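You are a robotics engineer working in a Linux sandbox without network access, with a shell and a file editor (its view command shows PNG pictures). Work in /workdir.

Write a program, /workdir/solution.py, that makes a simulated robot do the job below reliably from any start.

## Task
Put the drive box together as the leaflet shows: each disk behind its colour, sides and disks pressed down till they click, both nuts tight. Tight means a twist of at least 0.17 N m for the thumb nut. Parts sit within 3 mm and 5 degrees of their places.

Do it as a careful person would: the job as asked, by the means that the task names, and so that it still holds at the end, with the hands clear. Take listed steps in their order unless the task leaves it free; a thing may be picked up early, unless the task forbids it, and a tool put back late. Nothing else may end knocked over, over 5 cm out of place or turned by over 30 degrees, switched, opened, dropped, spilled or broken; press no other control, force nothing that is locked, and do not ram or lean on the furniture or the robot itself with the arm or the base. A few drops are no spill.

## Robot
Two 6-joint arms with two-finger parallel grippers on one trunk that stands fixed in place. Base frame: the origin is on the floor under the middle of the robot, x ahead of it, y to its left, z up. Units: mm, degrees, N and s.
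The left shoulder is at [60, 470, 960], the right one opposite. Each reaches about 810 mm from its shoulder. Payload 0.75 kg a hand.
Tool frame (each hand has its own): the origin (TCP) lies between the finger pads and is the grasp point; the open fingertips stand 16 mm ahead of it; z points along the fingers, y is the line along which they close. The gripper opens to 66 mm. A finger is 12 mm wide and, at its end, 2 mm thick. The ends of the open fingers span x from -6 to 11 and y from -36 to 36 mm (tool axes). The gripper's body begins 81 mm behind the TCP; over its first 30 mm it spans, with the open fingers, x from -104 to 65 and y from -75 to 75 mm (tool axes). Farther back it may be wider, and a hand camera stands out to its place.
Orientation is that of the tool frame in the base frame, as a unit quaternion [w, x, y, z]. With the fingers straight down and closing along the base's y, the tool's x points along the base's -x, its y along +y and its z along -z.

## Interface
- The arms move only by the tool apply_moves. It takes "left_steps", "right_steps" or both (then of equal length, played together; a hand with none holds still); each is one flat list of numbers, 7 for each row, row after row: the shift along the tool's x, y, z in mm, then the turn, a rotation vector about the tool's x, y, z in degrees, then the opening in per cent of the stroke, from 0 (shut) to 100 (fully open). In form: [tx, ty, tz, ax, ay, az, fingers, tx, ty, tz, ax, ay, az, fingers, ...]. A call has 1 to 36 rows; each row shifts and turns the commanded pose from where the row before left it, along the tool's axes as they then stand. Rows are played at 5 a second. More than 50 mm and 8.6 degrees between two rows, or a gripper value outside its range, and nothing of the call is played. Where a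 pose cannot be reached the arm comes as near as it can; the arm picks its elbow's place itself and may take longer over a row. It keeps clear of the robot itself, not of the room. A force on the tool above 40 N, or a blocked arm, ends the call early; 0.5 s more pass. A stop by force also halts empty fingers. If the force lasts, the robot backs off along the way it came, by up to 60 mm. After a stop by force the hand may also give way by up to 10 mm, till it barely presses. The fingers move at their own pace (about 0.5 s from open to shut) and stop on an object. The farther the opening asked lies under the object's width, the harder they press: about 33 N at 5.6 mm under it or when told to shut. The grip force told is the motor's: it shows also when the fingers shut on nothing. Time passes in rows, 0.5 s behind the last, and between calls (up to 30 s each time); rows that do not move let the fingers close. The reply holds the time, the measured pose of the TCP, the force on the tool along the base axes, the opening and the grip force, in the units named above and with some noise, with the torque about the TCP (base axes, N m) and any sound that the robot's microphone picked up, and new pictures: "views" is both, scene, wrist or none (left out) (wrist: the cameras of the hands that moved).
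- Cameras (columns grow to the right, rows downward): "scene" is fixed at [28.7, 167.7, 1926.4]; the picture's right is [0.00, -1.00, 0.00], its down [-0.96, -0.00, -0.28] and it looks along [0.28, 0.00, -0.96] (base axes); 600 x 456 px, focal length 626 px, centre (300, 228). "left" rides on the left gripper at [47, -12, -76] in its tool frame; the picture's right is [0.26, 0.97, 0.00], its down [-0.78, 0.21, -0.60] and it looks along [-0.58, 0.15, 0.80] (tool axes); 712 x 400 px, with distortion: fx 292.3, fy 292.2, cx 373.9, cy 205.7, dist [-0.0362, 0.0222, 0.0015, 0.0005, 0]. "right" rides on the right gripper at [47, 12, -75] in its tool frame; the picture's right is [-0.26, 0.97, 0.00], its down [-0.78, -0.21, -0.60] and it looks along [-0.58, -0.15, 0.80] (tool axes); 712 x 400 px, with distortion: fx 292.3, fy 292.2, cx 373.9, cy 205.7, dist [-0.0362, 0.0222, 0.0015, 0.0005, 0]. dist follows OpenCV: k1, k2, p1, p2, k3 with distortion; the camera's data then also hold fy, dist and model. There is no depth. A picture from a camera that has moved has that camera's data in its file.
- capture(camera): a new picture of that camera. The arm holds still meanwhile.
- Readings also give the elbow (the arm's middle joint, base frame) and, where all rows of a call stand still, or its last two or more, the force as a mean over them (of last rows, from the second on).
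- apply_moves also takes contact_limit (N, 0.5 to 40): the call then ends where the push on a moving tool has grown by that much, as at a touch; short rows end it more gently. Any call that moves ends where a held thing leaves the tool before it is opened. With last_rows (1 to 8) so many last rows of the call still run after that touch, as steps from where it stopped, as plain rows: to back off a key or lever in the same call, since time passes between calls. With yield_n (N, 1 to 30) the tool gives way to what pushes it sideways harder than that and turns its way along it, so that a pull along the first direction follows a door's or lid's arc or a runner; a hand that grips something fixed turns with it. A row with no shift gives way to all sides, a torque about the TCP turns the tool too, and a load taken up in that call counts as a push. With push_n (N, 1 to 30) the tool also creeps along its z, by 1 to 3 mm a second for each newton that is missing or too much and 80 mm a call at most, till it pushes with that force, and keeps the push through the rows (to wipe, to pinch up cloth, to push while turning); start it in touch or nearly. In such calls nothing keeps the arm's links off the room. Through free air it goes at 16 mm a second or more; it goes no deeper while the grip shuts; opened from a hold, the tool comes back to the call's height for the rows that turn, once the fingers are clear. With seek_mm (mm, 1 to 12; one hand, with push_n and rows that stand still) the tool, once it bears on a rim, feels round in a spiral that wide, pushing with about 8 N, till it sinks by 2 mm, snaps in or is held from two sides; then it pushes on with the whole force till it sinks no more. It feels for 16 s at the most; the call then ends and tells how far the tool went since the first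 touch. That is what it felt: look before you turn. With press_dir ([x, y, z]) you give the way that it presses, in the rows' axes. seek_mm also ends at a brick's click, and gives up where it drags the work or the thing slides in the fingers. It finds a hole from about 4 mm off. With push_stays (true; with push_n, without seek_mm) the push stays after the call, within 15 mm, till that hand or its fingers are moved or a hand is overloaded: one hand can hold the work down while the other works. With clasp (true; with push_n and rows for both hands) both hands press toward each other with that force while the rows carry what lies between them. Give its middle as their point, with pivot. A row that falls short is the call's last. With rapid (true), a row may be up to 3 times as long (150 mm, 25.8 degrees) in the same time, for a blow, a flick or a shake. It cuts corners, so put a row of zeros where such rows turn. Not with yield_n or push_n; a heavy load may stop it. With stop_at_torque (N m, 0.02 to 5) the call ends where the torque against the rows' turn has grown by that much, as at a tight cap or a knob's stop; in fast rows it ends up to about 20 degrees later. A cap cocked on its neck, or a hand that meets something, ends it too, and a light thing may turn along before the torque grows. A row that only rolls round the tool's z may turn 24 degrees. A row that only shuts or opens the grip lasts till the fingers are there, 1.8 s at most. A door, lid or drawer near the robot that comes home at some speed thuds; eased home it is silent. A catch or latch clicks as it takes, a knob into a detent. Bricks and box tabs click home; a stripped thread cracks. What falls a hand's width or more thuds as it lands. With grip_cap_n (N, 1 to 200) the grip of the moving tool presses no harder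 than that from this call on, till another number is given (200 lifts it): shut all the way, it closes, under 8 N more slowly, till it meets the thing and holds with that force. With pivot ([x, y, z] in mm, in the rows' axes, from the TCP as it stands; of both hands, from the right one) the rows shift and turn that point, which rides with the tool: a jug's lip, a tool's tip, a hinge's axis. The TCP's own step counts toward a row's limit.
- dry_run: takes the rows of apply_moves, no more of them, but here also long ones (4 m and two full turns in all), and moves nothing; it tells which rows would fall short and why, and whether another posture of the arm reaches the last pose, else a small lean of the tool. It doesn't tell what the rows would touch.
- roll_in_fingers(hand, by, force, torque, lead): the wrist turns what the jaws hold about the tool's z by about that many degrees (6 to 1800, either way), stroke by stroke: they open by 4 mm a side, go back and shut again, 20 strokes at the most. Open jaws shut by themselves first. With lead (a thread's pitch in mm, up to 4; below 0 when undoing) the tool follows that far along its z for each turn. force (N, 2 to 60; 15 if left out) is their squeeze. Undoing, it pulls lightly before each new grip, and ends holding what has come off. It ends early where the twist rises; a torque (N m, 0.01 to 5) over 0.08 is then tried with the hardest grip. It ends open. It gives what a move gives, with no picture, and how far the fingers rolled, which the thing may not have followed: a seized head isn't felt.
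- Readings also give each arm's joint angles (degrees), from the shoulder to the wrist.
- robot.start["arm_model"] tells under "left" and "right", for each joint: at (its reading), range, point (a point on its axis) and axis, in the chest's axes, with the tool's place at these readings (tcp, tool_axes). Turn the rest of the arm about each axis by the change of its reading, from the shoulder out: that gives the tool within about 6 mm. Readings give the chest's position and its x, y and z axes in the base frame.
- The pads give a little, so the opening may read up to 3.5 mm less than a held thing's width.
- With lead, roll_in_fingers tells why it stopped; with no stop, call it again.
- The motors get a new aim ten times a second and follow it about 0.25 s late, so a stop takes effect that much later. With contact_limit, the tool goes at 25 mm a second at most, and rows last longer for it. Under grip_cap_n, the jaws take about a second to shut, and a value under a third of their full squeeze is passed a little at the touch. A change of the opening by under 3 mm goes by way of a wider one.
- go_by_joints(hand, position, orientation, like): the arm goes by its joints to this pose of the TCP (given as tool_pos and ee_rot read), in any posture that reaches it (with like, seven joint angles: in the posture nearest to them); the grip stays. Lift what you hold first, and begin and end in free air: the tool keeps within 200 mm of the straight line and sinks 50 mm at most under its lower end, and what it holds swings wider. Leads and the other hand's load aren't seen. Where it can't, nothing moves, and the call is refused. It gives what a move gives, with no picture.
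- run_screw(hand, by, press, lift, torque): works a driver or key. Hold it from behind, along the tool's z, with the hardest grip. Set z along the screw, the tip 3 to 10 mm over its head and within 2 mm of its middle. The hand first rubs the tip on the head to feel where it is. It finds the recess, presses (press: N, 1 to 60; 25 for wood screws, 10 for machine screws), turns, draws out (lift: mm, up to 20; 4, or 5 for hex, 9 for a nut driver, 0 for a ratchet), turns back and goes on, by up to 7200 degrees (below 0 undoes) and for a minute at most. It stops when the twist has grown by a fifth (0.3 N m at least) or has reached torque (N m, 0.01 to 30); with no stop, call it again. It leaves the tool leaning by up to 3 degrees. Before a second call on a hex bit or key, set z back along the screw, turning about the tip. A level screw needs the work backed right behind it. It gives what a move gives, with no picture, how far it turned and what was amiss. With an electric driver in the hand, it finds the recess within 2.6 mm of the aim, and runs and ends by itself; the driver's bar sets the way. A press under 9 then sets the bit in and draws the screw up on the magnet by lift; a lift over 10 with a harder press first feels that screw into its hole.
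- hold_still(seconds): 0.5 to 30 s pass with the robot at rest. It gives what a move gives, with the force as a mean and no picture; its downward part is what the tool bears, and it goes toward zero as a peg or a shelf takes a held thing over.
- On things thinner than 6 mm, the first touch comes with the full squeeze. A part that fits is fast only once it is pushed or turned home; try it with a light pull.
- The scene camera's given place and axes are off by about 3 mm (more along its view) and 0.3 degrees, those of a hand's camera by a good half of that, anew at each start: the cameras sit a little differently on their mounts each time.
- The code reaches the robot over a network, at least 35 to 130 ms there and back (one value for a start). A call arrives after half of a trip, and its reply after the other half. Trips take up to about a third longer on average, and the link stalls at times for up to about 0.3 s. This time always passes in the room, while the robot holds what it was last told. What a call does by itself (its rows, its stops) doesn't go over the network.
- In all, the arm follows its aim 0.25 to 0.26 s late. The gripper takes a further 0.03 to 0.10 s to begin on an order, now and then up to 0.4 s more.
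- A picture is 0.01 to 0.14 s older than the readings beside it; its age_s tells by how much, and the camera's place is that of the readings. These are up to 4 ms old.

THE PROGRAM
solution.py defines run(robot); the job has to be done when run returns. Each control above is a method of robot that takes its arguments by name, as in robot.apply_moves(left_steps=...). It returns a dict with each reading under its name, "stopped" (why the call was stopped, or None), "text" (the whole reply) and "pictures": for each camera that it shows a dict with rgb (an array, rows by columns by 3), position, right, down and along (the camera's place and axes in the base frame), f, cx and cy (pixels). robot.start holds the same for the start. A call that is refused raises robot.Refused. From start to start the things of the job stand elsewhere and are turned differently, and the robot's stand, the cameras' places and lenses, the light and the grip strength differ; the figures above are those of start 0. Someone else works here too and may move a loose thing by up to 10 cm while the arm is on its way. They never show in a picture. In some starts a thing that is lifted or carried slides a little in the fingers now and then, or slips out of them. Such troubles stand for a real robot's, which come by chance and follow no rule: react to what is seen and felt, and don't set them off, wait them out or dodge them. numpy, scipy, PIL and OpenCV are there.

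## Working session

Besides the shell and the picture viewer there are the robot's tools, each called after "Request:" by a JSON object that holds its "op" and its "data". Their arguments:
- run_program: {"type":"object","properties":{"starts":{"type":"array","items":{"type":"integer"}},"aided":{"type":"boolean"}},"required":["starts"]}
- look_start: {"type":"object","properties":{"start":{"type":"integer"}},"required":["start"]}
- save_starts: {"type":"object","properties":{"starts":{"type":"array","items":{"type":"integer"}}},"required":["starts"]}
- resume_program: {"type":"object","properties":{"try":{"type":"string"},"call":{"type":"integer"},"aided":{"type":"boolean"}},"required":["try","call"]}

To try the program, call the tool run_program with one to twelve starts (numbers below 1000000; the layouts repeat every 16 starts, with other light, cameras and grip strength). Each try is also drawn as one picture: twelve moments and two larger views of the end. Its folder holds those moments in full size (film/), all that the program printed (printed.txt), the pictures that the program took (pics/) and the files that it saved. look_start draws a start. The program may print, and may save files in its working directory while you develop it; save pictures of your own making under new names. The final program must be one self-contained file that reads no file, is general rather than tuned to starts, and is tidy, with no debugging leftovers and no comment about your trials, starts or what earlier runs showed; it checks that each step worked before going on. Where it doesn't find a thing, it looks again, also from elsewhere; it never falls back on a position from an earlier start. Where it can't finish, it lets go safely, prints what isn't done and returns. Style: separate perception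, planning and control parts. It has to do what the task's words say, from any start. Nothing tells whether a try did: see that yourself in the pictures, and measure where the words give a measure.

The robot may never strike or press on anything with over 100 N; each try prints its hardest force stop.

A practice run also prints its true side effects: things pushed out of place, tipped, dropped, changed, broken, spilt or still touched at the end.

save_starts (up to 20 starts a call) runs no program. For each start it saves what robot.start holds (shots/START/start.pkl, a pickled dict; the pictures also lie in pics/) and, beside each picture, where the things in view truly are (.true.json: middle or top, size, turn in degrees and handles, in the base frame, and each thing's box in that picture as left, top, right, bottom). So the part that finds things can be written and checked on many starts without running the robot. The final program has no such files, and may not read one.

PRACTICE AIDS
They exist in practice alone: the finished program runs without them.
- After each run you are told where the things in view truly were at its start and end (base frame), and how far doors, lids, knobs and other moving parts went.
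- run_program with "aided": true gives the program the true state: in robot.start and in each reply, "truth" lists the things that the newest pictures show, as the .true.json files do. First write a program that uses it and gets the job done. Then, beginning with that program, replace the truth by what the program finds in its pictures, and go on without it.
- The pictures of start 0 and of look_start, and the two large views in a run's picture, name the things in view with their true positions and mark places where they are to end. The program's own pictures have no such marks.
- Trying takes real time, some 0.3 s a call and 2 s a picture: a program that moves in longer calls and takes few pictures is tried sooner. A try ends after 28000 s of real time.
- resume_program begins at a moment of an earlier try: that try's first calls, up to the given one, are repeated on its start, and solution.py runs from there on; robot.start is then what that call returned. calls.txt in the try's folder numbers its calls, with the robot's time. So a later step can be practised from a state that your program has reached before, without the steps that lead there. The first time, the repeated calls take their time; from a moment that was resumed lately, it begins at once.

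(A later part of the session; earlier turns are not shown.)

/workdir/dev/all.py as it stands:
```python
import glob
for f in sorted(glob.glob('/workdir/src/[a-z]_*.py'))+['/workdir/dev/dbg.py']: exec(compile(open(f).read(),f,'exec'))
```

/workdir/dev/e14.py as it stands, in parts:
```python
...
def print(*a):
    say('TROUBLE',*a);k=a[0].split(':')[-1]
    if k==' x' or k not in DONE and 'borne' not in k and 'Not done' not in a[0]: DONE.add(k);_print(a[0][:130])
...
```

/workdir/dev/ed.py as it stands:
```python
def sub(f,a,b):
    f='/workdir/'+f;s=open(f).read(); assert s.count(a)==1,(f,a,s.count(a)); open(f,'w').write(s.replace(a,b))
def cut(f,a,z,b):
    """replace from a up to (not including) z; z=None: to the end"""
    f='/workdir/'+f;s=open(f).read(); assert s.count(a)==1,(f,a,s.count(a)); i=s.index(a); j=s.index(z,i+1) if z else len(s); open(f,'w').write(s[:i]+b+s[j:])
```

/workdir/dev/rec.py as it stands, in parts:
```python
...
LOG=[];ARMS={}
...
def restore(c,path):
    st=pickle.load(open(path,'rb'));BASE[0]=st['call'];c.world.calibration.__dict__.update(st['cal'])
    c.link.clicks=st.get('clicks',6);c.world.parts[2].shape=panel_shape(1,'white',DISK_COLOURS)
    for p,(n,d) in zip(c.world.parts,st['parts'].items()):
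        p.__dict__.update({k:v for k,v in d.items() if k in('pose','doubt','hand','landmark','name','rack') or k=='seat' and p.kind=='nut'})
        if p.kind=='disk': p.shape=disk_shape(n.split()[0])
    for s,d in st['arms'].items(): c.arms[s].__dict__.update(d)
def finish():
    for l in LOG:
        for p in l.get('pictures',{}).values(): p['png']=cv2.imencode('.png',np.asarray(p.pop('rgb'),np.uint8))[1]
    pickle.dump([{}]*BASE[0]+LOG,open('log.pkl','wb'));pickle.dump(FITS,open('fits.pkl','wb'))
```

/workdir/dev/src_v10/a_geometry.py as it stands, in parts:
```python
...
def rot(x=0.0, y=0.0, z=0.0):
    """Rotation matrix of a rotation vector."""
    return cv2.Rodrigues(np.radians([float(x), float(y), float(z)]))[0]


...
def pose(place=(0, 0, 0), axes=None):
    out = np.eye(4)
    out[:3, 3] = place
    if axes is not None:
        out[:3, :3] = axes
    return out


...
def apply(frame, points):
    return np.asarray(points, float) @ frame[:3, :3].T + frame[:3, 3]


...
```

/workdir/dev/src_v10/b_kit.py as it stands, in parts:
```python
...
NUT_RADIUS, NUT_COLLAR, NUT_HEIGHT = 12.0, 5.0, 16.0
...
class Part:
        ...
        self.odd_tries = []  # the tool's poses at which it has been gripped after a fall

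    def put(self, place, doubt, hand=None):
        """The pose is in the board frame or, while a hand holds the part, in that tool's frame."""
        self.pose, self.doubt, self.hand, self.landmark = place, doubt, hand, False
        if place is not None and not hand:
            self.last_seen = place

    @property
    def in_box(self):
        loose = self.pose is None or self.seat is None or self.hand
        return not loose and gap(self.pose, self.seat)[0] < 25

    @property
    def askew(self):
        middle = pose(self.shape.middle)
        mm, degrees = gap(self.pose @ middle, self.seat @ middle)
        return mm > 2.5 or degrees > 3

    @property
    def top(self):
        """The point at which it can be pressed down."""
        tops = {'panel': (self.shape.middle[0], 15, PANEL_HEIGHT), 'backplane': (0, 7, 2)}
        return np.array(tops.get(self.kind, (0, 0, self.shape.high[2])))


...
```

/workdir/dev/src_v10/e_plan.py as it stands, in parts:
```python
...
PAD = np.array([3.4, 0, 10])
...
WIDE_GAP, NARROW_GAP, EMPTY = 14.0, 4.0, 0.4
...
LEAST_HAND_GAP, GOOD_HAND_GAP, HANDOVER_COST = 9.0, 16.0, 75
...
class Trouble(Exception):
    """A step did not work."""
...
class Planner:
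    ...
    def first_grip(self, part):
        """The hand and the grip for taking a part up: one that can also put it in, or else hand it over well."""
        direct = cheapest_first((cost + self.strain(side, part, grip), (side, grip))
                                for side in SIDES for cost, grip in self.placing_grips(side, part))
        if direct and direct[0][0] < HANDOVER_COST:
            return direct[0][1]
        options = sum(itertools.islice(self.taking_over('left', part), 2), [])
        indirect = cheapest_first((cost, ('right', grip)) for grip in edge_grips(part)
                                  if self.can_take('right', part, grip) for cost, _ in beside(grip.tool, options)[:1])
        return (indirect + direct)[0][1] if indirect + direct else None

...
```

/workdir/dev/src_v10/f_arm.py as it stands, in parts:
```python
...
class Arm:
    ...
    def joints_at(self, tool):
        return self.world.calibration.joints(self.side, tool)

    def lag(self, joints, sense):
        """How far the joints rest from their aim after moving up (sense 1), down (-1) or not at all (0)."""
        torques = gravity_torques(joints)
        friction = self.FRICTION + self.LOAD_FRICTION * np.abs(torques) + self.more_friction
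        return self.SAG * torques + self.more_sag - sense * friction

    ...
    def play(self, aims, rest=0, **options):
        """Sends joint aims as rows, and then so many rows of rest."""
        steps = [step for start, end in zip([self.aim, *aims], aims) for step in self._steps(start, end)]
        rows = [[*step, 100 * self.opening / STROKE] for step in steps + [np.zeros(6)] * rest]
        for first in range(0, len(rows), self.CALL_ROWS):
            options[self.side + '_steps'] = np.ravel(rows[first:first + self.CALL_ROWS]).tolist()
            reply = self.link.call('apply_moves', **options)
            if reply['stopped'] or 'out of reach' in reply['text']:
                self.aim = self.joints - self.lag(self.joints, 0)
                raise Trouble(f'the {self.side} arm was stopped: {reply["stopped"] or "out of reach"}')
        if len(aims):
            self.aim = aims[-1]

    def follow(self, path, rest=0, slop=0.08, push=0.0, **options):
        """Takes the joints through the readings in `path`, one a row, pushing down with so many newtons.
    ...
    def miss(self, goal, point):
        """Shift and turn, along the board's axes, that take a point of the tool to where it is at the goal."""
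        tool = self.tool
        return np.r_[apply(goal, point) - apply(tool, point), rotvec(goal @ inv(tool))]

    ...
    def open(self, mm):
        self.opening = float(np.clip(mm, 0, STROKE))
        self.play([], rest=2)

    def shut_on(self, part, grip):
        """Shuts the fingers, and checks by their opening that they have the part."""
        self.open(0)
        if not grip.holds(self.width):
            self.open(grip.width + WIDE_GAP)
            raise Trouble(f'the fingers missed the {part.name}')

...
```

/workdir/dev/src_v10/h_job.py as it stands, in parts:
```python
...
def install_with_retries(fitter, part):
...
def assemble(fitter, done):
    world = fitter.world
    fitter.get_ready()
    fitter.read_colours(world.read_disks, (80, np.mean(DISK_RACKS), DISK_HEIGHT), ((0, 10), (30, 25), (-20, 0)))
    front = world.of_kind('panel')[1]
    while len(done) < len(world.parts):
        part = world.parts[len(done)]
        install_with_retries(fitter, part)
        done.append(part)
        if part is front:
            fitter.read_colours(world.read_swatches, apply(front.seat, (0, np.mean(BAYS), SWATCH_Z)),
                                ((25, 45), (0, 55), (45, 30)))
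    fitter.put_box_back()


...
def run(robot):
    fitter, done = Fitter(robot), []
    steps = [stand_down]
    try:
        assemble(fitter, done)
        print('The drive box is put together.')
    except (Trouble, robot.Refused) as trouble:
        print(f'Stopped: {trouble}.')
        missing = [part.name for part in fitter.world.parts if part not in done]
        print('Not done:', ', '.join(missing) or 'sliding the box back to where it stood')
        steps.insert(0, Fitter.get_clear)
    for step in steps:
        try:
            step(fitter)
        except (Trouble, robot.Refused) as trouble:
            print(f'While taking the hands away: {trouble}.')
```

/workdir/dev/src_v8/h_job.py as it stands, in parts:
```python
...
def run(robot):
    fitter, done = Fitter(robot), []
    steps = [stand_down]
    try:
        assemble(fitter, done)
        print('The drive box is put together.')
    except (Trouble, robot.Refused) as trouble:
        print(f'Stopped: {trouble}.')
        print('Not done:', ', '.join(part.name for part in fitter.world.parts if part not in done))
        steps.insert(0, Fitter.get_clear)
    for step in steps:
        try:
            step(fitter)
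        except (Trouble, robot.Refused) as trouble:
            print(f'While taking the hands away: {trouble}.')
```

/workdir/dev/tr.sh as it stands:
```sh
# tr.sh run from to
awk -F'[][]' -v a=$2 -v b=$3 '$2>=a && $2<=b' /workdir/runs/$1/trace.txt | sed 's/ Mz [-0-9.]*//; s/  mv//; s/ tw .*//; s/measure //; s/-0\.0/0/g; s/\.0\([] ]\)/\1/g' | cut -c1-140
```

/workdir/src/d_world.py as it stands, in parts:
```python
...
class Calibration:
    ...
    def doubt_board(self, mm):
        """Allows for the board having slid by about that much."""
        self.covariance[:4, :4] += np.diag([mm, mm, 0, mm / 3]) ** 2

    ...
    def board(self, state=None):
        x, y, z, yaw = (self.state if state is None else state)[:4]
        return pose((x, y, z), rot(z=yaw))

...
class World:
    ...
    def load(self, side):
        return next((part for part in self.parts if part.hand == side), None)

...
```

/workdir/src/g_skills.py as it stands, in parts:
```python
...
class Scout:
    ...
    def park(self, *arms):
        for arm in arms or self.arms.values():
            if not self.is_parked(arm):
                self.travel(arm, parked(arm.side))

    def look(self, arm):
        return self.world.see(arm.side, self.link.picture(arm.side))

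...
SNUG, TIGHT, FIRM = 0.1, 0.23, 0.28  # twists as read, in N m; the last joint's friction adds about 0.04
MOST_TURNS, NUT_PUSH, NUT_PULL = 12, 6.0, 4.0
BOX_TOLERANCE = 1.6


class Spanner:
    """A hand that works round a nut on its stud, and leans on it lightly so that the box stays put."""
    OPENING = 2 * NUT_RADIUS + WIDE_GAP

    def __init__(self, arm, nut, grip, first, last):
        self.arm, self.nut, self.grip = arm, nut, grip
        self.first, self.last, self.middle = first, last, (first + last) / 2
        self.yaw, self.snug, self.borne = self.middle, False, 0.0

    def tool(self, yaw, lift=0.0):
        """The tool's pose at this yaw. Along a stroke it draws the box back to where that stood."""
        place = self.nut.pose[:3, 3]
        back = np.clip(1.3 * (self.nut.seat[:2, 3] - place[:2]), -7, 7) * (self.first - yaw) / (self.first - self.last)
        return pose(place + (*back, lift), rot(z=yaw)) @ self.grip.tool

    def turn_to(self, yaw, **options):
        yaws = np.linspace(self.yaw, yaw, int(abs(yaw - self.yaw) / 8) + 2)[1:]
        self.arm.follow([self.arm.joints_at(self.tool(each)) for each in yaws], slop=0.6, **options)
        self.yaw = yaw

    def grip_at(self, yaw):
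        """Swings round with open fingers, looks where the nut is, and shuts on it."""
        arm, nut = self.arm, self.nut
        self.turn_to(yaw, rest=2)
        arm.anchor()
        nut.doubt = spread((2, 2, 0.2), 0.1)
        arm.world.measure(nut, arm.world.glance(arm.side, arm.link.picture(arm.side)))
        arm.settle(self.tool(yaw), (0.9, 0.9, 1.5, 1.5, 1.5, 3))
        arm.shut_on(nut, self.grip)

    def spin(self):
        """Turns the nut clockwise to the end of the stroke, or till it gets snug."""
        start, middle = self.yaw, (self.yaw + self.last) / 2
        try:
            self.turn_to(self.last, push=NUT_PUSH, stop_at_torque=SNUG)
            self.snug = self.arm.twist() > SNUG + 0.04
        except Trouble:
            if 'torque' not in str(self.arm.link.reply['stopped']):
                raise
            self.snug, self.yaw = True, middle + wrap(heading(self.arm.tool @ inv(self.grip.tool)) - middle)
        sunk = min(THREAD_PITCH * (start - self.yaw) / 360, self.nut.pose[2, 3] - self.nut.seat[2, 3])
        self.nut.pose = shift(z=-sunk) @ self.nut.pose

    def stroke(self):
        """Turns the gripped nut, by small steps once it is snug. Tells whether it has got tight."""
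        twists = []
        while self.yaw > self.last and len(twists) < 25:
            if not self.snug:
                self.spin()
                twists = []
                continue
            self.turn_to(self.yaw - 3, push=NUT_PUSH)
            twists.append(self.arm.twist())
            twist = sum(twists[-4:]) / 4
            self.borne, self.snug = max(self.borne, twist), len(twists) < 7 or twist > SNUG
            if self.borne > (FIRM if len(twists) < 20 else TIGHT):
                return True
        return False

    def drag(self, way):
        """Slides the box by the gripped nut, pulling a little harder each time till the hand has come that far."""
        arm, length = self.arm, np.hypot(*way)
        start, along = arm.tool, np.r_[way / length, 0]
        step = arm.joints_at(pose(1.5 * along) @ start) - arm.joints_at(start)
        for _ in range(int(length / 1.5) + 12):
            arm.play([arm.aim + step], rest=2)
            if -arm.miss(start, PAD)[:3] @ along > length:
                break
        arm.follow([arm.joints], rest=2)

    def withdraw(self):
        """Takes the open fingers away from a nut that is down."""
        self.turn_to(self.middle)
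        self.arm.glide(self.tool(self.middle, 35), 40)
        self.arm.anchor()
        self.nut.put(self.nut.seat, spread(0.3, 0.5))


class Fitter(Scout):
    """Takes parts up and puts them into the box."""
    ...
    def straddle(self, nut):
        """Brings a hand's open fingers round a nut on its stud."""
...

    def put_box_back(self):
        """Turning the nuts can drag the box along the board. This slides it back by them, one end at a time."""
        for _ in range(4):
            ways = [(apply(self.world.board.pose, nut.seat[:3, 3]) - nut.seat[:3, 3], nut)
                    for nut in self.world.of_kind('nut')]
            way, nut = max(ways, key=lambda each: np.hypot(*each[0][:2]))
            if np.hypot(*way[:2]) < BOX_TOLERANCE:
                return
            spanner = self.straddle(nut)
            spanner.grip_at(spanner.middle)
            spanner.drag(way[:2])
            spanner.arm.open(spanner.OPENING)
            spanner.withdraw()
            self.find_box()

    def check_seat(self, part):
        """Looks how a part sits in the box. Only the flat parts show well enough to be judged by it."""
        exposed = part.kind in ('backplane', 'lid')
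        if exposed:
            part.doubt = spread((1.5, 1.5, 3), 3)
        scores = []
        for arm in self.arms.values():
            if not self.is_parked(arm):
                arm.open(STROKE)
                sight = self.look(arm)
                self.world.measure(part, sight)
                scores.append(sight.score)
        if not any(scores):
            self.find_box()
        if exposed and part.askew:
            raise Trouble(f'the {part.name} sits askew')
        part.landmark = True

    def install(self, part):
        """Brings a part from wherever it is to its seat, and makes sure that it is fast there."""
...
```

```bash
cd /workdir; cat dev/e10.py | tail -14; cat > /tmp/e.py <<'E'
exec(open('/workdir/dev/ed.py').read())
f='src/g_skills.py'
cut(f,'    def drag(self, way):','    def withdraw(self):','')
cut(f,'    def put_box_back(self):','    def check_seat(self, part):','')
sub(f,'BOX_TOLERANCE = 1.6\n','')
f='src/h_job.py'
sub(f,'    fitter.put_box_back()\n','')
sub(f,'''        missing = [part.name for part in fitter.world.parts if part not in done]
        print('Not done:', ', '.join(missing) or 'sliding the box back to where it stood')
''','''        print('Not done:', ', '.join(part.name for part in fitter.world.parts if part not in done))
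''')
f='src/e_plan.py'
sub(f,'''        """The hand and the grip for taking a part up: one that can also put it in, or else hand it over well."""''',
'''        """The hand and the grip for taking a part up: one that can also put it in, or else hand it over well.
        The thin controller leans in its rack, and comes out of it best if it is held from above."""''')
sub(f,"if direct and direct[0][0] < HANDOVER_COST:","if direct and direct[0][0] < HANDOVER_COST * (1 + (part.name == 'controller')):")
E
python3 /tmp/e.py
cat > dev/e20.py <<'E'

VAR=[(8,65,6),(8,65,6),(3,65,6),(3,65,6),(3,65,6),(8,45,6),(8,45,6),(8,45,6),(3,45,6),(3,45,6),(3,45,6),(8,65,12),(8,65,12),(3,65,12),(3,65,12),(3,45,12),(3,45,12)]
CUR=[8]
def _tool(self,yaw,lift=0.0): return pose(self.nut.pose[:3,3]+(0,0,lift),rot(z=yaw))@self.grip.tool
Spanner.tool=_tool
def _turn(self,yaw,**o):
    yaws=np.linspace(self.yaw,yaw,int(abs(yaw-self.yaw)/(CUR[0] if 'push' in o else 8))+2)[1:]
    self.arm.follow([self.arm.joints_at(self.tool(e)) for e in yaws],slop=0.6,**o);self.yaw=yaw
Spanner.turn_to=_turn
def _screw(self,nut):
    global NUT_PUSH
    s=self.straddle(nut);last=None
    for k,(step,half,push) in enumerate(VAR):
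        s.first,s.last=s.middle+half,s.middle-half;CUR[0]=step;globals()['NUT_PUSH']=push
        s.turn_to(s.middle,rest=2);self.world.calibration.doubt_board(3);self.look(s.arm)
        now=apply(self.world.calibration.board(),nut.seat[:3,3])[:2]
        tr=[t['centre'] for t in self.link.reply['truth'] if 'nut' in t['name']]
        if last is not None: print(VAR[k-1],(now-last).round(1),tr[-1:])
        last=now
        s.grip_at(s.first);t=s.stroke();s.arm.open(s.OPENING)
        if t: break
    s.withdraw()
Fitter.screw_down=_screw
def run(robot):
    LOG.append(dict(robot.start));c=Fitter(robot);restore(c,'/workdir/runs/046_start722/cp_648.pkl');c.world.board.landmark=False
    try: c.install(c.world.parts[-1])
    except Exception: traceback.print_exc()
    finally: finish()
E
sh dev/mk.sh e20
```

```text
        if top>.6: break
    return top>.18
Spanner.tighten=tighten
def run(robot):
    LOG.append(dict(robot.start));c=Fitter(robot);W=c.world;P=c.planner
    try:
        restore(c,'/workdir/runs/011_start0/cp_346.pkl');c.link.call('hold_still',seconds=.5)
        for a in c.arms.values(): a.astray=False
        for p in W.parts[3:10]: p.pose=p.seat
        for p in W.parts[10:13]:
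            install_with_retries(c,p);checkpoint(c,p.name+' in')
    except Trouble as e: print(e)
    except Exception: traceback.print_exc()
    finally: finish()
```

Request:
{"op": "resume_program", "data": {"try": "046_start722", "call": 648, "aided": true}}

```text
start 722: the program ran to its end; ended at 1526 s after 155 calls; force stops 0; side effects: none; picture: runs/047_start722/film.png
truly, at the start (base frame, mm): backplane board middle [350.0, 125.0, 764.0], turned -90.0 degrees; fan cassette middle [430.0, -161.0, 802.0], turned -90.0 degrees; dust filter middle [430.0, -101.0, 802.0], turned -90.0 degrees; controller card middle [430.0, -47.0, 802.0], turned -90.0 degrees; drive box lid middle [524.0, 484.0, 761.0], turned -105.0 degrees; front side panel middle [465.0, 327.0, 807.0], turned 0.0 degrees; rear side panel middle [465.0, 278.0, 807.0], turned 0.0 degrees; red disk drive middle [550.0, -119.0, 805.0], turned -90.0 degrees; yellow disk drive middle [550.0, -35.0, 805.0], turned -90.0 degrees; green disk drive middle [550.0, -161.0, 805.0], turned -90.0 degrees; blue disk drive middle [550.0, -77.0, 805.0], turned -90.0 degrees; thumb nut middle [332.0, -61.0, 760.0], turned -56.0 degrees; thumb nut middle [333.0, -134.0, 760.0], turned 150.0 degrees; drive box base middle [470.0, 125.0, 821.0], turned -90.0 degrees; blue job board middle [455.0, 125.0, 762.0], turned -90.0 degrees; drive box leaflet middle [767.0, 58.0, 873.0], turned -95.0 degrees
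truly, at the end (base frame, mm): fan cassette middle [435.0, 46.0, 824.0], turned -101.0 degrees; drive box lid middle [449.0, 121.0, 887.0], turned 79.0 degrees; front side panel middle [415.0, 127.0, 821.0], turned -101.0 degrees; rear side panel middle [484.0, 114.0, 821.0], turned -101.0 degrees; thumb nut middle [469.0, 219.0, 887.0], turned -61.0 degrees; thumb nut middle [431.0, 22.0, 889.0], turned -56.0 degrees; drive box base middle [450.0, 121.0, 821.0], turned -101.0 degrees; blue job board middle [455.0, 125.0, 762.0], turned -90.0 degrees; drive box leaflet middle [767.0, 58.0, 873.0], turned -95.0 degrees
(8, 65, 6) [-1.2  0.1] [[469.0, 25.0, 892.0]]
(8, 65, 6) [-1.9 -0.4] [[467.0, 25.0, 892.0]]
(3, 65, 6) [-3.7 -0.6] [[463.0, 24.0, 891.0]]
(3, 65, 6) [-3.5 -0.3] [[460.0, 23.0, 891.0]]
(3, 65, 6) [-5.8 -0.4] [[454.0, 23.0, 891.0]]
(8, 45, 6) [-4.  0.] [[451.0, 23.0, 890.0]]
(8, 45, 6) [-0.4 -0.3] [[450.0, 23.0, 890.0]]
(8, 45, 6) [-5.7 -0.5] [[445.0, 22.0, 890.0]]
(3, 45, 6) [-5.6 -0.3] [[439.0, 22.0, 890.0]]
(3, 45, 6) [-4.4  0.1] [[434.0, 22.0, 890.0]]
(3, 45, 6) [-4.1  0.3] [[431.0, 22.0, 890.0]]
Traceback (most recent call last):
  File "solution.py", line 2630, in run
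    try: c.install(c.world.parts[-1])
         ~~~~~~~~~^^^^^^^^^^^^^^^^^^^
  File "solution.py", line 2441, in install
    self.screw_down(part)
    ~~~~~~~~~~~~~~~^^^^^^
  File "solution.py", line 2624, in _screw
    s.grip_at(s.first);t=s.stroke();s.arm.open(s.OPENING)
                                    ~~~~~~~~~~^^^^^^^^^^^
  File "solution.py", line 1868, in open
    self.play([], rest=2)
    ~~~~~~~~~^^^^^^^^^^^^
  File "solution.py", line 2537, in _p
    r=_play(self,aims,rest,**o);LOG[-1].update(side=self.side,aim=self.aim.copy(),q=self.joints.copy(),sense=self.sense.copy(),tool=self.tool,tag=TAG[0]);return r
  File "solution.py", line 1807, in play
    raise Trouble(f'the {self.side} arm was stopped: {reply["stopped"] or "out of reach"}')
<run_path>.Trouble: the left arm was stopped: out of reach
```

```bash
cd /workdir; sh dev/tr.sh 047_start722 700 735 | cut -c1-110; python3 - <<'E'
exec(open('/workdir/dev/all.py').read())
L=load('047_start722')
print([l for l in L[-1]['text'].split('\n') if 'reach' in l])
for i in range(700,760):
    l=L[i]
    if l.get('args',{}).get('stop_at_torque'):
        for k in (i-1,i,i+1): print(k,L[k]['q']-L[k]['aim'],L[k]['q'].round(),L[k]['left_moment'])
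E
```

```text
[701] right nut l 701 0.94 97 step [-0.1 0.2 0.1 0 0 0] off [-0.2 0.7 4.9 0 0 0] ([0.3 -0.6 -0.4] 0)
[702] l tip [1.9 -98.9 136.6] w 22 F [-10 13 1]
[703] l tip [-3.4 -100.9 136.5] w 21.2 F [-4 5 10]
[704] l tip [-3.8 -100.9 136.4] w 21.2 F [2 0 14]
[705] l tip [-4 -100.9 136.6] w 38.2 F [-6 5 -2]
[706] l tip [0.7 -100.5 135.3] w 38.2 F [10 -12 -1]
[707] see left 0.64 [-1.8 3.1 0.7]
[708] l tip [1.4 -98.8 135.4] w 38.2 F [-6 9 0]
[710] right nut l 710 0.98 96 step [-0.7 -0.6 0 0 0 0] off [-0.9 0.2 4.6 0 0 0] ([1 -0.9 -1.1] 0)
[711] l tip [1.6 -97.3 134.3] w 38.2 F [8 -10 1]
[712] l tip [1.4 -98.8 137.7] w 38.2 F [11 -16 2]
[713] l tip [1.3 -98.8 137.4] w 22 F [11 -15 -1]
[714] STOPPED stopped in row 26 (left hand): the torque grew by the amount asked; the commanded pose is now th
[714] l tip [-3 -100.7 137.5] w 21.2 F [-2 2 0]
[715] l tip [-2.6 -100.8 137.3] w 21.2 F [-12 11 12]
[716] l tip [-2.8 -100.9 137.3] w 21.2 F [-4 4 7]
[717] l tip [-2.7 -101 137] w 21.2 F [-12 13 11]
[718] l tip [-2.9 -101 137.1] w 21.2 F [-5 3 6]
[719] l tip [-2.7 -101.1 137] w 21.2 F [-13 12 11]
[720] l tip [-2.9 -101.1 137.1] w 21.2 F [-10 9 6]
[721] l tip [-2.8 -101.3 136.9] w 21.2 F [-9 8 10]
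[722] l tip [-3.7 -101.2 137.1] w 21.2 F [-12 11 10]
[723] l tip [-4 -101.2 137.3] w 38.2 F [-5 5 -2]
[724] l tip [-0.6 -99.9 131.6] w 38.2 F [4 -3 -3]
[725] see left 0.68 [-1.9 2.8 0.6]
[726] l tip [0.7 -98.8 135] w 38.2 F [-8 13 -2]
[728] right nut l 728 0.93 96 step [0.5 0 0.1 0 0 0] off [-0.5 0.2 4.5 0 0.1 0] ([1.4 -0.6 -1] 0)
[729] l tip [2.3 -98 136.1] w 38.2 F [0 1 -1]
[730] l tip [2.2 -98.7 136.1] w 22 F [8 -13 4]
[731] l tip [-5.2 -102.1 135.5] w 21.2 F [-11 11 7]
[732] l tip [-5.8 -101.9 135.4] w 21.2 F [-7 6 8]
[733] l tip [-6 -101.9 135.6] w 38.2 F [-5 4 -1]
[734] l tip [-0.8 -101 134.2] w 38.2 F [10 -11 -1]
[735] see left 0.64 [-2.9 4.6 1.3]
["left hand out of reach, approached as far as the arm can: row 1 (row 1: the arm can't take that pose from this posture; short by 0.0 mm and 3.0 degrees)"]
702 [ 0.04  0.52  0.64 -0.23  0.08  0.28] [-54.  54.  35.  19.  85. -71.] [-0.21, -0.15, -0.06]Traceback (most recent call last):
  File "<stdin>", line 7, in <module>
KeyError: 'q'
```

```bash
cd /workdir; cat > /tmp/e.py <<'E'
exec(open('/workdir/dev/ed.py').read())
sub('src/f_arm.py',"if reply['stopped'] or 'out of reach' in reply['text']:","if reply['stopped'] or steps and 'out of reach' in reply['text']:")
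cut('dev/e20.py','VAR=[','\nCUR','VAR=[(8,65,12)]*3+[(8,65,18)]*3+[(8,45,12)]*3+[(8,45,18)]*2+[(8,65,12)]*8')
sub('dev/e20.py',"tr[-1:])","tr[-1:],'snug' if s.snug else '',len(LOG))")
E
python3 /tmp/e.py; sh dev/mk.sh e20
```

```text
(no output)
```

Request:
{"op": "resume_program", "data": {"try": "046_start722", "call": 648, "aided": true}}

```text
start 722: the program ran to its end; ended at 1346 s after 64 calls; force stops 1, the hardest at 40 N; side effects: store lid is still touched; picture: runs/048_start722/film.png
truly, at the start (base frame, mm): backplane board middle [350.0, 125.0, 764.0], turned -90.0 degrees; fan cassette middle [430.0, -161.0, 802.0], turned -90.0 degrees; dust filter middle [430.0, -101.0, 802.0], turned -90.0 degrees; controller card middle [430.0, -47.0, 802.0], turned -90.0 degrees; drive box lid middle [524.0, 484.0, 761.0], turned -105.0 degrees; front side panel middle [465.0, 327.0, 807.0], turned 0.0 degrees; rear side panel middle [465.0, 278.0, 807.0], turned 0.0 degrees; red disk drive middle [550.0, -119.0, 805.0], turned -90.0 degrees; yellow disk drive middle [550.0, -35.0, 805.0], turned -90.0 degrees; green disk drive middle [550.0, -161.0, 805.0], turned -90.0 degrees; blue disk drive middle [550.0, -77.0, 805.0], turned -90.0 degrees; thumb nut middle [332.0, -61.0, 760.0], turned -56.0 degrees; thumb nut middle [333.0, -134.0, 760.0], turned 150.0 degrees; drive box base middle [470.0, 125.0, 821.0], turned -90.0 degrees; blue job board middle [455.0, 125.0, 762.0], turned -90.0 degrees; drive box leaflet middle [767.0, 58.0, 873.0], turned -95.0 degrees
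truly, at the end (base frame, mm): fan cassette middle [465.0, 48.0, 824.0], turned -91.0 degrees; drive box lid middle [466.0, 124.0, 887.0], turned 88.0 degrees; front side panel middle [431.0, 125.0, 821.0], turned -91.0 degrees; rear side panel middle [502.0, 123.0, 821.0], turned -91.0 degrees; thumb nut middle [469.0, 224.0, 887.0], turned -51.0 degrees; thumb nut middle [464.0, 24.0, 891.0], turned 0.0 degrees; drive box base middle [466.0, 124.0, 821.0], turned -92.0 degrees; blue job board middle [455.0, 125.0, 762.0], turned -90.0 degrees; drive box leaflet middle [767.0, 58.0, 873.0], turned -95.0 degrees
(8, 65, 12) [-0.5 -0. ] [[469.0, 25.0, 892.0]]  42
(8, 65, 12) [-5.2 -0.6] [[464.0, 24.0, 892.0]]  51
(8, 65, 12) [-0.1  0.1] [[464.0, 24.0, 891.0]]  59
Traceback (most recent call last):
  File "solution.py", line 2630, in run
    try: c.install(c.world.parts[-1])
         ~~~~~~~~~^^^^^^^^^^^^^^^^^^^
  File "solution.py", line 2441, in install
    self.screw_down(part)
    ~~~~~~~~~~~~~~~^^^^^^
  File "solution.py", line 2624, in _screw
    s.grip_at(s.first);t=s.stroke();s.arm.open(s.OPENING)
                                    ~~~~~~~~~~^^^^^^^^^^^
  File "solution.py", line 1868, in open
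    self.play([], rest=2)
    ~~~~~~~~~^^^^^^^^^^^^
  File "solution.py", line 2537, in _p
    r=_play(self,aims,rest,**o);LOG[-1].update(side=self.side,aim=self.aim.copy(),q=self.joints.copy(),sense=self.sense.copy(),tool=self.tool,tag=TAG[0]);return r
  File "solution.py", line 1807, in play
    raise Trouble(f'the {self.side} arm was stopped: {reply["stopped"] or "out of reach"}')
<run_path>.Trouble: the left arm was stopped: stopped in row 1 (left hand): the force on the tool passed its limit at 40 N (the readings are from after the stop); the commanded pose is now the measured one
```

```bash
cd /workdir; diff -r src dev/src_v10 | head -120; tail -n +12 /tmp/t45.txt; pgrep -af t45; ls runs | tail -3
```

```text
diff -r src/d_world.py dev/src_v10/d_world.py
428,437d427
<     def slide(self, part, sights):
<         """Takes a part to lie farther along its length or width if it then matches these pictures much better."""
<         place, doubt = part.pose, part.doubt
<         rated = [(max(self.match(part, place, doubt, sights) + 0.12, self.GOOD_RATING), place, doubt)]
<         for axis, size in zip(np.eye(3), part.shape.high - part.shape.low):
<             for mm in 15 * np.arange(-(size // 36), size // 36 + 1):
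<                 score = self.match(part, place @ pose(mm * axis), spread(1.5 + 4 * axis, 1.5), sights)
<                 rated.append((score, part.pose, part.doubt))
<         part.put(*max(rated, key=lambda each: each[0])[1:], part.hand)
< 
474,477c464,465
<             part.put(best, spread(1, 1))
<             self.slide(part, sights)
<             ratings.append(max((self.rate(part, place, spread(0.2, 0.2), sights, own)
<                                 for place in [part.pose @ flip for flip in part.shape.flips]), key=merit))
---
>             ratings.append(max((self.rate(part, best @ flip, spread(0.2, 0.2), sights, own)
>                                 for flip in part.shape.flips), key=merit))
diff -r src/e_plan.py dev/src_v10/e_plan.py
372,373c372
<         """The hand and the grip for taking a part up: one that can also put it in, or else hand it over well.
<         The thin controller leans in its rack, and comes out of it best if it is held from above."""
---
>         """The hand and the grip for taking a part up: one that can also put it in, or else hand it over well."""
376c375
<         if direct and direct[0][0] < HANDOVER_COST * (1 + (part.name == 'controller')):
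---
>         if direct and direct[0][0] < HANDOVER_COST:
diff -r src/f_arm.py dev/src_v10/f_arm.py
94c94
<             if reply['stopped'] or steps and 'out of reach' in reply['text']:
---
>             if reply['stopped'] or 'out of reach' in reply['text']:
diff -r src/g_skills.py dev/src_v10/g_skills.py
196a197
> BOX_TOLERANCE = 1.6
257a259,269
>     def drag(self, way):
>         """Slides the box by the gripped nut, pulling a little harder each time till the hand has come that far."""
>         arm, length = self.arm, np.hypot(*way)
>         start, along = arm.tool, np.r_[way / length, 0]
>         step = arm.joints_at(pose(1.5 * along) @ start) - arm.joints_at(start)
>         for _ in range(int(length / 1.5) + 12):
>             arm.play([arm.aim + step], rest=2)
>             if -arm.miss(start, PAD)[:3] @ along > length:
>                 break
>         arm.follow([arm.joints], rest=2)
> 
351,353c363
<         """Measures a held part. After a fall it may only now show which way round it is, and where its ends are."""
<         if part.fallen and sight.camera != part.hand:
<             self.world.slide(part, [sight])
---
>         """Measures a held part. If it has fallen on its face, it only now shows which way round it is."""
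529a540,554
> 
>     def put_box_back(self):
>         """Turning the nuts can drag the box along the board. This slides it back by them, one end at a time."""
>         for _ in range(4):
>             ways = [(apply(self.world.board.pose, nut.seat[:3, 3]) - nut.seat[:3, 3], nut)
>                     for nut in self.world.of_kind('nut')]
>             way, nut = max(ways, key=lambda each: np.hypot(*each[0][:2]))
>             if np.hypot(*way[:2]) < BOX_TOLERANCE:
>                 return
>             spanner = self.straddle(nut)
>             spanner.grip_at(spanner.middle)
>             spanner.drag(way[:2])
>             spanner.arm.open(spanner.OPENING)
>             spanner.withdraw()
>             self.find_box()
diff -r src/h_job.py dev/src_v10/h_job.py
36a37
>     fitter.put_box_back()
55c56,57
<         print('Not done:', ', '.join(part.name for part in fitter.world.parts if part not in done))
---
>         missing = [part.name for part in fitter.world.parts if part not in done]
>         print('Not done:', ', '.join(missing) or 'sliding the box back to where it stood')
036_start568 382 controller True [(1.15, 1, 0), (0.24, 89, 0), (0.46, 126, 0)] 40
036_start568 476 filter True [(1.13, 0, 0), (0.43, 135, 0), (0.4, 104, 0)] 39
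036_start568 583 fan True [(0.88, 1, 0), (-0.18, 100, 0), (0.12, 105, 0)] 45
036_start569 281 green disk True [(0.9, 1, 0), (0.31, 134, 0), (0.34, 134, 0)] 58
036_start571 369 controller False [(0.58, 4, 0), (-0.18, 144, 0), (0.53, 128, 0)] 37
036_start571 547 fan True [(0.83, 7, 0), (0.25, 115, 0), (0.41, 123, 0)] 30
036_start573 188 red disk True [(1.19, 0, 0), (0.31, 110, 0), (0.47, 58, 0)] 32
036_start579 271 green disk True [(0.93, 0, 0), (0.3, 141, 0), (0.32, 169, 0)] 36
036_start579 473 filter True [(1.11, 1, 0), (0.24, 118, 0), (0.23, 127, 0)] 41
036_start579 565 fan True [(0.93, 1, 0), (-0.31, 81, 0), (-0.45, 142, 0)] 41
036_start582 319 blue disk True [(0.95, 1, 0), (0.23, 83, 0), (0.23, 120, 0)] 39
036_start582 415 controller True [(0.86, 1, 0), (0.35, 123, 0), (0.26, 114, 0)] 38
036_start582 506 filter True [(1.11, 1, 0), (0.38, 130, 0), (-0.71, 70, 0)] 37
036_start582 605 fan True [(0.92, 2, 0), (-0.4, 137, 0), (0.23, 97, 0)] 40
036_start582 853 right nut True [(1.27, 1, 0), (0.38, 148, 0), (0.42, 167, 0)] 42
037_start600 85 blue disk True [(1.0, 1, 14), (0.31, 104, 0), (0.42, 51, 0)] 42
037_start601 131 yellow disk True [(1.07, 1, 0), (0.35, 111, 0), (0.12, 122, 0)] 40
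037_start602 87 green disk True [(0.99, 1, 0), (0.32, 149, 0), (0.32, 125, 0)] 36
037_start603 94 blue disk True [(0.94, 1, 0), (0.38, 96, 0), (0.3, 31, 0)] 39
037_start604 85 yellow disk True [(1.08, 1, 0), (0.28, 153, 0), (-0.94, 63, 0)] 43
037_start605 90 red disk True [(1.23, 1, 0), (0.44, 99, 0), (0.18, 76, 0)] 46
037_start609 87 green disk True [(1.1, 1, 0), (0.25, 165, 0), (0.24, 113, 0)] 41
037_start609 248 yellow disk True [(0.99, 1, 0), (0.32, 119, 0), (0.18, 95, 0)] 36
037_start613 86 red disk True [(1.18, 1, 0), (0.31, 113, 0), (0.61, 161, 0)] 36
042_start616 219 yellow disk True [(0.96, 0, 0), (-0.05, 84, 0), (0.29, 127, 0)] 39
042_start616 340 green disk True [(0.96, 1, 0), (0.24, 117, 0), (0.21, 143, 0)] 38
042_start617 188 red disk True [(0.9, 1, 0), (-0.16, 177, 0), (0.36, 109, 0)] 40
042_start617 405 blue disk True [(0.93, 0, 0), (0.14, 182, 0), (0.28, 62, 0)] 37
042_start618 331 blue disk True [(1.0, 1, 0), (0.16, 108, 0), (-0.16, 100, 0)] 40
042_start618 471 filter True [(1.1, 1, 0), (0.31, 113, 0), (0.3, 98, 0)] 38
042_start619 119 rear panel True [(0.72, 3, 0), (0.64, 199, 0), (0.13, 221, 0)] 56
042_start620 321 controller True [(1.14, 0, 0), (0.26, 105, 0), (-0.44, 71, 0)] 40
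042_start620 417 filter True [(1.12, 0, 0), (0.41, 129, 0), (-0.71, 100, 0)] 35
042_start621 352 blue disk True [(0.92, 1, 0), (-0.21, 92, 0), (0.31, 131, 0)] 40
042_start621 496 filter True [(1.1, 1, 0), (0.53, 109, 0), (0.35, 90, 0)] 38
042_start622 538 fan True [(0.88, 1, 0), (-0.21, 134, 0), (-0.69, 92, 1)] 28
042_start622 939 right nut True [(1.18, 1, 0), (0.53, 146, 0), (0.5, 74, 0)] 29
042_start625 181 red disk True [(1.18, 0, 0), (0.1, 100, 0), (-0.43, 151, 0)] 46
042_start625 704 right nut True [(1.17, 1, 0), (0.59, 116, 0), (0.09, 148, 0)] 39
042_start629 137 rear panel True [(1.0, 1, 0), (0.26, 207, 0), (0.01, 54, 0)] 55
042_start629 431 green disk True [(1.09, 1, 0), (0.25, 167, 0), (-0.09, 172, 0)] 36
042_start629 615 controller True [(0.95, 1, 0), (0.34, 84, 0), (0.34, 109, 0)] 39
042_start629 783 fan True [(0.98, 0, 0), (-0.18, 174, 0), (0.21, 144, 0)] 33
042_start630 150 front panel False [(0.29, 76, 0), (0.29, 83, 0), (0.35, 101, 0)] 63
046_start728
047_start722
048_start722
```

```bash
cd /workdir; sed -i '/^best=lid.pose/,$d' dev/t43.py; python3 dev/t43.py; sh dev/tr.sh 048_start722 680 712 | cut -c1-100
```

```text
573
True 49.18632483482361
0.49 [ -26.18  183.67  -61.37  123.33 -116.54  -12.46]
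0.88 [ 121.52  178.72 -101.94   11.67 -155.04    2.82]
-0.23 [ -63.49   31.05 -118.02    0.4  -169.64   -2.39]
[680] see left 0.65 [-0.2 0.7 -0.1]
[681] l tip [2.1 -99.5 137.3] w 38.5 F [0 0 1]
[683] right nut l 683 0.95 96 step [-0.3 1 0.4 0 0 0] off [-0.3 1 5 0 0 0] ([0.4 -0.9 -0.6] 0)
[684] l tip [1.7 -98.2 138.3] w 38.5 F [0 0 -1]
[685] l tip [1.8 -98.8 138.7] w 22 F [10 -14 5]
[686] l tip [-0.2 -100.6 138] w 21.2 F [-7 6 15]
[687] REACH
[687] l tip [-0.4 -100.7 138.3] w 38.2 F [-7 7 -1]
[688] l tip [0.3 -99.5 138] w 38.2 F [9 -11 -1]
[689] see left 0.67 [-0.2 0.3 0.1]
[690] l tip [2.7 -97.9 137.5] w 38.2 F [3 -4 3]
[691] NOTE anchor [0 4.5 -8.7 0 6.9 2.9]
[692] right nut l 692 0.96 99 step [0 -0.3 0.2 0 0 0] off [-0.3 0.7 5 0 0 0] ([-0.3 -0.7 -0.5] 0)
[693] l tip [2.7 -98.9 138.1] w 38.2 F [8 -10 2]
[694] l tip [0.9 -99.2 132.7] w 21.2 F [9 -12 0]
[695] l tip [-4.7 -100.9 132.2] w 21.2 F [-11 9 11]
[696] l tip [-5 -100.9 132.4] w 38.2 F [-5 4 -2]
[697] l tip [1.8 -101.7 137.9] w 38.2 F [5 -5 -2]
[698] see left 0.67 [-2.7 4.3 0.9]
[699] l tip [1.3 -98.2 135.3] w 38.2 F [4 -6 2]
[701] right nut l 701 0.95 96 step [0.1 -0.3 0.1 0 0 0] off [-0.1 0.4 4.8 0 0 0] ([-1.5 -0.4 -0.4] 0
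[702] l tip [1.8 -99.2 136.6] w 22 F [-8 13 0]
[703] l tip [0.4 -100.5 136.4] w 21.2 F [-6 6 14]
[704] l tip [-0.4 -99.2 130.1] w 37.8 F [0 0 13]
[705] l tip [1.8 -101.3 136.7] w 38.5 F [9 -11 -1]
[706] see left 0.64 [-0.1 0 0]
[707] l tip [2.9 -98.6 136.5] w 38.5 F [-10 13 -1]
[709] right nut l 709 0.95 98 step [-0.3 0 0.1 0 0 0] off [-0.4 0.4 4.7 0 0 0] ([-1.3 -0.6 -1.2] 0)
[710] l tip [3 -98.6 136.5] w 22 F [-9 13 0]
[711] l tip [-0.5 -101.6 136] w 21.2 F [-7 5 18]
[712] STOPPED stopped in row 1 (left hand): the force on the tool passed its limit at 40 N (the read
[712] l tip [-1.3 -99.9 130.6] w 33.1 F [-3 2 0]
```

```bash
cd /workdir; cat > /tmp/e.py <<'E'
exec(open('/workdir/dev/ed.py').read())
sub('src/f_arm.py','''            if reply['stopped'] or steps and 'out of reach' in reply['text']:
                self.aim = self.joints - self.lag(self.joints, 0)
                raise Trouble(f'the {self.side} arm was stopped: {reply["stopped"] or "out of reach"}')
''','''            if reply['stopped'] or 'out of reach' in reply['text']:
                self.aim = self.joints - self.lag(self.joints, 0)
                if reply['stopped'] or steps:
                    raise Trouble(f'the {self.side} arm was stopped: {reply["stopped"] or "out of reach"}')
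''')
f='src/g_skills.py'
sub(f,"MOST_TURNS, NUT_PUSH, NUT_PULL = 12, 6.0, 4.0","MOST_TURNS, NUT_PULL = 12, 4.0")
sub(f,'''    """A hand that works round a nut on its stud, and leans on it lightly so that the box stays put."""
''','''    """A hand that works round a nut on its stud. It presses on the nut so that the box stays put; a slanting hand,
    which takes the whole arm along, presses harder."""
''')
sub(f,'''        self.yaw, self.snug, self.borne = self.middle, False, 0.0
''','''        self.yaw, self.snug, self.borne = self.middle, False, 0.0
        self.push, self.lift = 10.0 if grip.pitch else 6.0, 0.0
''')
sub(f,"self.arm.follow([self.arm.joints_at(self.tool(each)) for each in yaws], slop=0.6, **options)","self.arm.follow([self.arm.joints_at(self.tool(each, self.lift)) for each in yaws], slop=0.6, **options)")
sub(f,'''        arm.shut_on(nut, self.grip)

''','''        arm.shut_on(nut, self.grip)
        self.lift = -arm.miss(self.tool(yaw), PAD)[2]

    def release(self):
        """Stops pressing, and opens the fingers."""
        self.arm.opening, self.lift = self.OPENING, 0.0
        self.turn_to(self.yaw, rest=2)

''')
sub(f,"self.turn_to(self.last, push=NUT_PUSH,","self.turn_to(self.last, push=self.push,")
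sub(f,"self.turn_to(self.yaw - 3, push=NUT_PUSH)","self.turn_to(self.yaw - 3, push=self.push)")
sub(f,"            spanner.arm.open(spanner.OPENING)\n","            spanner.release()\n")
E
python3 /tmp/e.py
cat > dev/e20.py <<'E'

_g=Spanner.grip_at
def _grip(s,yaw):
    _g(s,yaw)
    tr=[t['centre'] for l in LOG[-12:] if l.get('call')=='capture' for t in l['truth'] if 'nut' in t['name'] and t['centre'][1]<100]
    print(len(LOG),*[int(v) for v in tr[-1]],round(s.lift,1),end=' | ')
Spanner.grip_at=_grip
def run(robot):
    LOG.append(dict(robot.start));c=Fitter(robot);restore(c,'/workdir/runs/046_start722/cp_648.pkl');c.world.board.landmark=False
    try: install_with_retries(c,c.world.parts[-1]);c.park()
    except Exception: traceback.print_exc()
    finally: finish()
E
sh dev/mk.sh e20
```

```text
(no output)
```

Request:
{"op": "resume_program", "data": {"try": "046_start722", "call": 648, "aided": true}}

```text
start 722: the program ran to its end; ended at 1575 s after 179 calls; force stops 0; side effects: none; picture: runs/049_start722/film.png
truly, at the start (base frame, mm): backplane board middle [350.0, 125.0, 764.0], turned -90.0 degrees; fan cassette middle [430.0, -161.0, 802.0], turned -90.0 degrees; dust filter middle [430.0, -101.0, 802.0], turned -90.0 degrees; controller card middle [430.0, -47.0, 802.0], turned -90.0 degrees; drive box lid middle [524.0, 484.0, 761.0], turned -105.0 degrees; front side panel middle [465.0, 327.0, 807.0], turned 0.0 degrees; rear side panel middle [465.0, 278.0, 807.0], turned 0.0 degrees; red disk drive middle [550.0, -119.0, 805.0], turned -90.0 degrees; yellow disk drive middle [550.0, -35.0, 805.0], turned -90.0 degrees; green disk drive middle [550.0, -161.0, 805.0], turned -90.0 degrees; blue disk drive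 middle [550.0, -77.0, 805.0], turned -90.0 degrees; thumb nut middle [332.0, -61.0, 760.0], turned -56.0 degrees; thumb nut middle [333.0, -134.0, 760.0], turned 150.0 degrees; drive box base middle [470.0, 125.0, 821.0], turned -90.0 degrees; blue job board middle [455.0, 125.0, 762.0], turned -90.0 degrees; drive box leaflet middle [767.0, 58.0, 873.0], turned -95.0 degrees
truly, at the end (base frame, mm): fan cassette middle [463.0, 47.0, 824.0], turned -92.0 degrees; drive box lid middle [464.0, 123.0, 887.0], turned 88.0 degrees; front side panel middle [430.0, 124.0, 821.0], turned -92.0 degrees; rear side panel middle [500.0, 122.0, 821.0], turned -92.0 degrees; thumb nut middle [468.0, 223.0, 887.0], turned -51.0 degrees; thumb nut middle [462.0, 23.0, 887.0], turned 118.0 degrees
34 470 25 892 -1.4 | 40 470 25 892 -2.1 | 48 466 24 892 1.2 | 56 464 24 891 1.7 | 62 464 24 891 -0.4 | 71 464 24 891 0.4 | 80 464 24 890 -3.1 | 86 464 24 890 -1.2 | 92 464 24 890 -1.0 | 98 464 23 889 -0.9 | 104 464 23 889 -0.7 | 111 463 23 889 -0.2 | 121 463 23 889 -1.3 | 128 462 23 888 0.3 | 134 462 23 888 -0.4 | 140 462 23 888 -0.2 | 146 462 23 887 -0.4 | 161 462 23 887 -1.1 | The right nut has borne a twist read as 0.34 N m.
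```

```bash
cd /workdir; grep -c "self.lead" src/g_skills.py; cat > /tmp/e.py <<'E'
exec(open('/workdir/dev/ed.py').read())
f='src/g_skills.py'
sub(f,'''    """A hand that works round a nut on its stud. It presses on the nut so that the box stays put; a slanting hand,
    which takes the whole arm along, presses harder."""
    OPENING = 2 * NUT_RADIUS + WIDE_GAP
''','''    """A hand that works round a nut on its stud. It presses on the nut so that the box stays put. A slanting hand
    takes the whole arm along, which trails its aim; so it presses harder, and its aim leads."""
    OPENING = 2 * NUT_RADIUS + WIDE_GAP
    LEAD = (4, 5, 0)  # away from the shoulder and to the left
''')
sub(f,'''        self.push, self.lift = 10.0 if grip.pitch else 6.0, 0.0
''','''        self.push, self.lead = (10.0, rot(z=self.middle) @ self.LEAD) if grip.pitch else (6.0, np.zeros(3))
''')
sub(f,"self.yaw, self.snug, self.borne = self.middle, False, 0.0","self.yaw, self.lift, self.snug, self.borne = self.middle, 0.0, False, 0.0")
cut(f,'    def tool(self, yaw, lift=0.0):','    def turn_to(','''    @property
    def way_back(self):
        """The way from the nut to where it was before the box was dragged along."""
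        return (self.nut.seat[:3, 3] - self.nut.pose[:3, 3]) * (1, 1, 0)

    def tool(self, yaw, lift=0.0):
        """The tool's pose at this yaw. Along a stroke it draws the box back to where that stood."""
        draw = np.clip(self.lead + 1.3 * self.way_back, -12, 12) * (self.first - yaw) / (self.first - self.last)
        return pose(self.nut.pose[:3, 3] + draw + (0, 0, lift), rot(z=yaw)) @ self.grip.tool

''')
E
python3 /tmp/e.py; sed -n '/^class Spanner/,/^class Fitter/p' src/g_skills.py
```

```text
0
class Spanner:
    """A hand that works round a nut on its stud. It presses on the nut so that the box stays put. A slanting hand
    takes the whole arm along, which trails its aim; so it presses harder, and its aim leads."""
    OPENING = 2 * NUT_RADIUS + WIDE_GAP
    LEAD = (4, 5, 0)  # away from the shoulder and to the left

    def __init__(self, arm, nut, grip, first, last):
        self.arm, self.nut, self.grip = arm, nut, grip
        self.first, self.last, self.middle = first, last, (first + last) / 2
        self.yaw, self.lift, self.snug, self.borne = self.middle, 0.0, False, 0.0
        self.push, self.lead = (10.0, rot(z=self.middle) @ self.LEAD) if grip.pitch else (6.0, np.zeros(3))

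    @property
    def way_back(self):
        """The way from the nut to where it was before the box was dragged along."""
        return (self.nut.seat[:3, 3] - self.nut.pose[:3, 3]) * (1, 1, 0)

    def tool(self, yaw, lift=0.0):
        """The tool's pose at this yaw. Along a stroke it draws the box back to where that stood."""
        draw = np.clip(self.lead + 1.3 * self.way_back, -12, 12) * (self.first - yaw) / (self.first - self.last)
        return pose(self.nut.pose[:3, 3] + draw + (0, 0, lift), rot(z=yaw)) @ self.grip.tool

    def turn_to(self, yaw, **options):
        yaws = np.linspace(self.yaw, yaw, int(abs(yaw - self.yaw) / 8) + 2)[1:]
        self.arm.follow([self.arm.joints_at(self.tool(each, self.lift)) for each in yaws], slop=0.6, **options)
        self.yaw = yaw

    def grip_at(self, yaw):
        """Swings round with open fingers, looks where the nut is, and shuts on it."""
        arm, nut = self.arm, self.nut
        self.turn_to(yaw, rest=2)
        arm.anchor()
        nut.doubt = spread((2, 2, 0.2), 0.1)
        arm.world.measure(nut, arm.world.glance(arm.side, arm.link.picture(arm.side)))
        arm.settle(self.tool(yaw), (0.9, 0.9, 1.5, 1.5, 1.5, 3))
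        arm.shut_on(nut, self.grip)
        self.lift = -arm.miss(self.tool(yaw), PAD)[2]

    def release(self):
        """Stops pressing, and opens the fingers."""
        self.arm.opening, self.lift = self.OPENING, 0.0
        self.turn_to(self.yaw, rest=2)

    def spin(self):
        """Turns the nut clockwise to the end of the stroke, or till it gets snug."""
        start, middle = self.yaw, (self.yaw + self.last) / 2
        try:
            self.turn_to(self.last, push=self.push, stop_at_torque=SNUG)
            self.snug = self.arm.twist() > SNUG + 0.04
        except Trouble:
            if 'torque' not in str(self.arm.link.reply['stopped']):
                raise
            self.snug, self.yaw = True, middle + wrap(heading(self.arm.tool @ inv(self.grip.tool)) - middle)
        sunk = min(THREAD_PITCH * (start - self.yaw) / 360, self.nut.pose[2, 3] - self.nut.seat[2, 3])
        self.nut.pose = shift(z=-sunk) @ self.nut.pose

    def stroke(self):
        """Turns the gripped nut, by small steps once it is snug. Tells whether it has got tight."""
        twists = []
        while self.yaw > self.last and len(twists) < 25:
            if not self.snug:
                self.spin()
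                twists = []
                continue
            self.turn_to(self.yaw - 3, push=self.push)
            twists.append(self.arm.twist())
            twist = sum(twists[-4:]) / 4
            self.borne, self.snug = max(self.borne, twist), len(twists) < 7 or twist > SNUG
            if self.borne > (FIRM if len(twists) < 20 else TIGHT):
                return True
        return False

    def withdraw(self):
        """Takes the open fingers away from a nut that is down."""
        self.turn_to(self.middle)
        self.arm.glide(self.tool(self.middle, 35), 40)
        self.arm.anchor()
        self.nut.put(self.nut.seat, spread(0.3, 0.5))


class Fitter(Scout):
```

```bash
cd /workdir; cat > /tmp/e.py <<'E'
exec(open('/workdir/dev/ed.py').read())
f='src/g_skills.py'
cut(f,'        self.yaw, self.lift, self.snug, self.borne =','    def grip_at(','''        self.yaw, self.snug, self.borne = self.middle, False, 0.0
        self.push, self.lead = (10.0, rot(z=self.middle) @ self.LEAD) if grip.pitch else (6.0, np.zeros(3))
        self.lift, self.draw = 0.0, np.zeros(3)

    def tool(self, yaw, lift=0.0):
        """The tool's pose at this yaw. Along a stroke it draws the box back to where that stood."""
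        drawn = self.draw * (self.first - yaw) / (self.first - self.last)
        return pose(self.nut.pose[:3, 3] + drawn + (0, 0, self.lift + lift), rot(z=yaw)) @ self.grip.tool

    def turn_to(self, yaw, **options):
        yaws = np.linspace(self.yaw, yaw, int(abs(yaw - self.yaw) / 8) + 2)[1:]
        self.arm.follow([self.arm.joints_at(self.tool(each)) for each in yaws], slop=0.6, **options)
        self.yaw = yaw

''')
sub(f,'''        self.lift = -arm.miss(self.tool(yaw), PAD)[2]
''','''        self.lift = -arm.miss(self.tool(yaw), PAD)[2]
        self.draw = np.clip(self.lead + 1.5 * (nut.seat - nut.pose)[:3, 3] * (1, 1, 0), -12, 12)
''')
sub(f,"self.arm.opening, self.lift = self.OPENING, 0.0","self.arm.opening, self.lift, self.draw = self.OPENING, 0.0, np.zeros(3)")
E
python3 /tmp/e.py; sh dev/mk.sh e20
```

```text
(no output)
```

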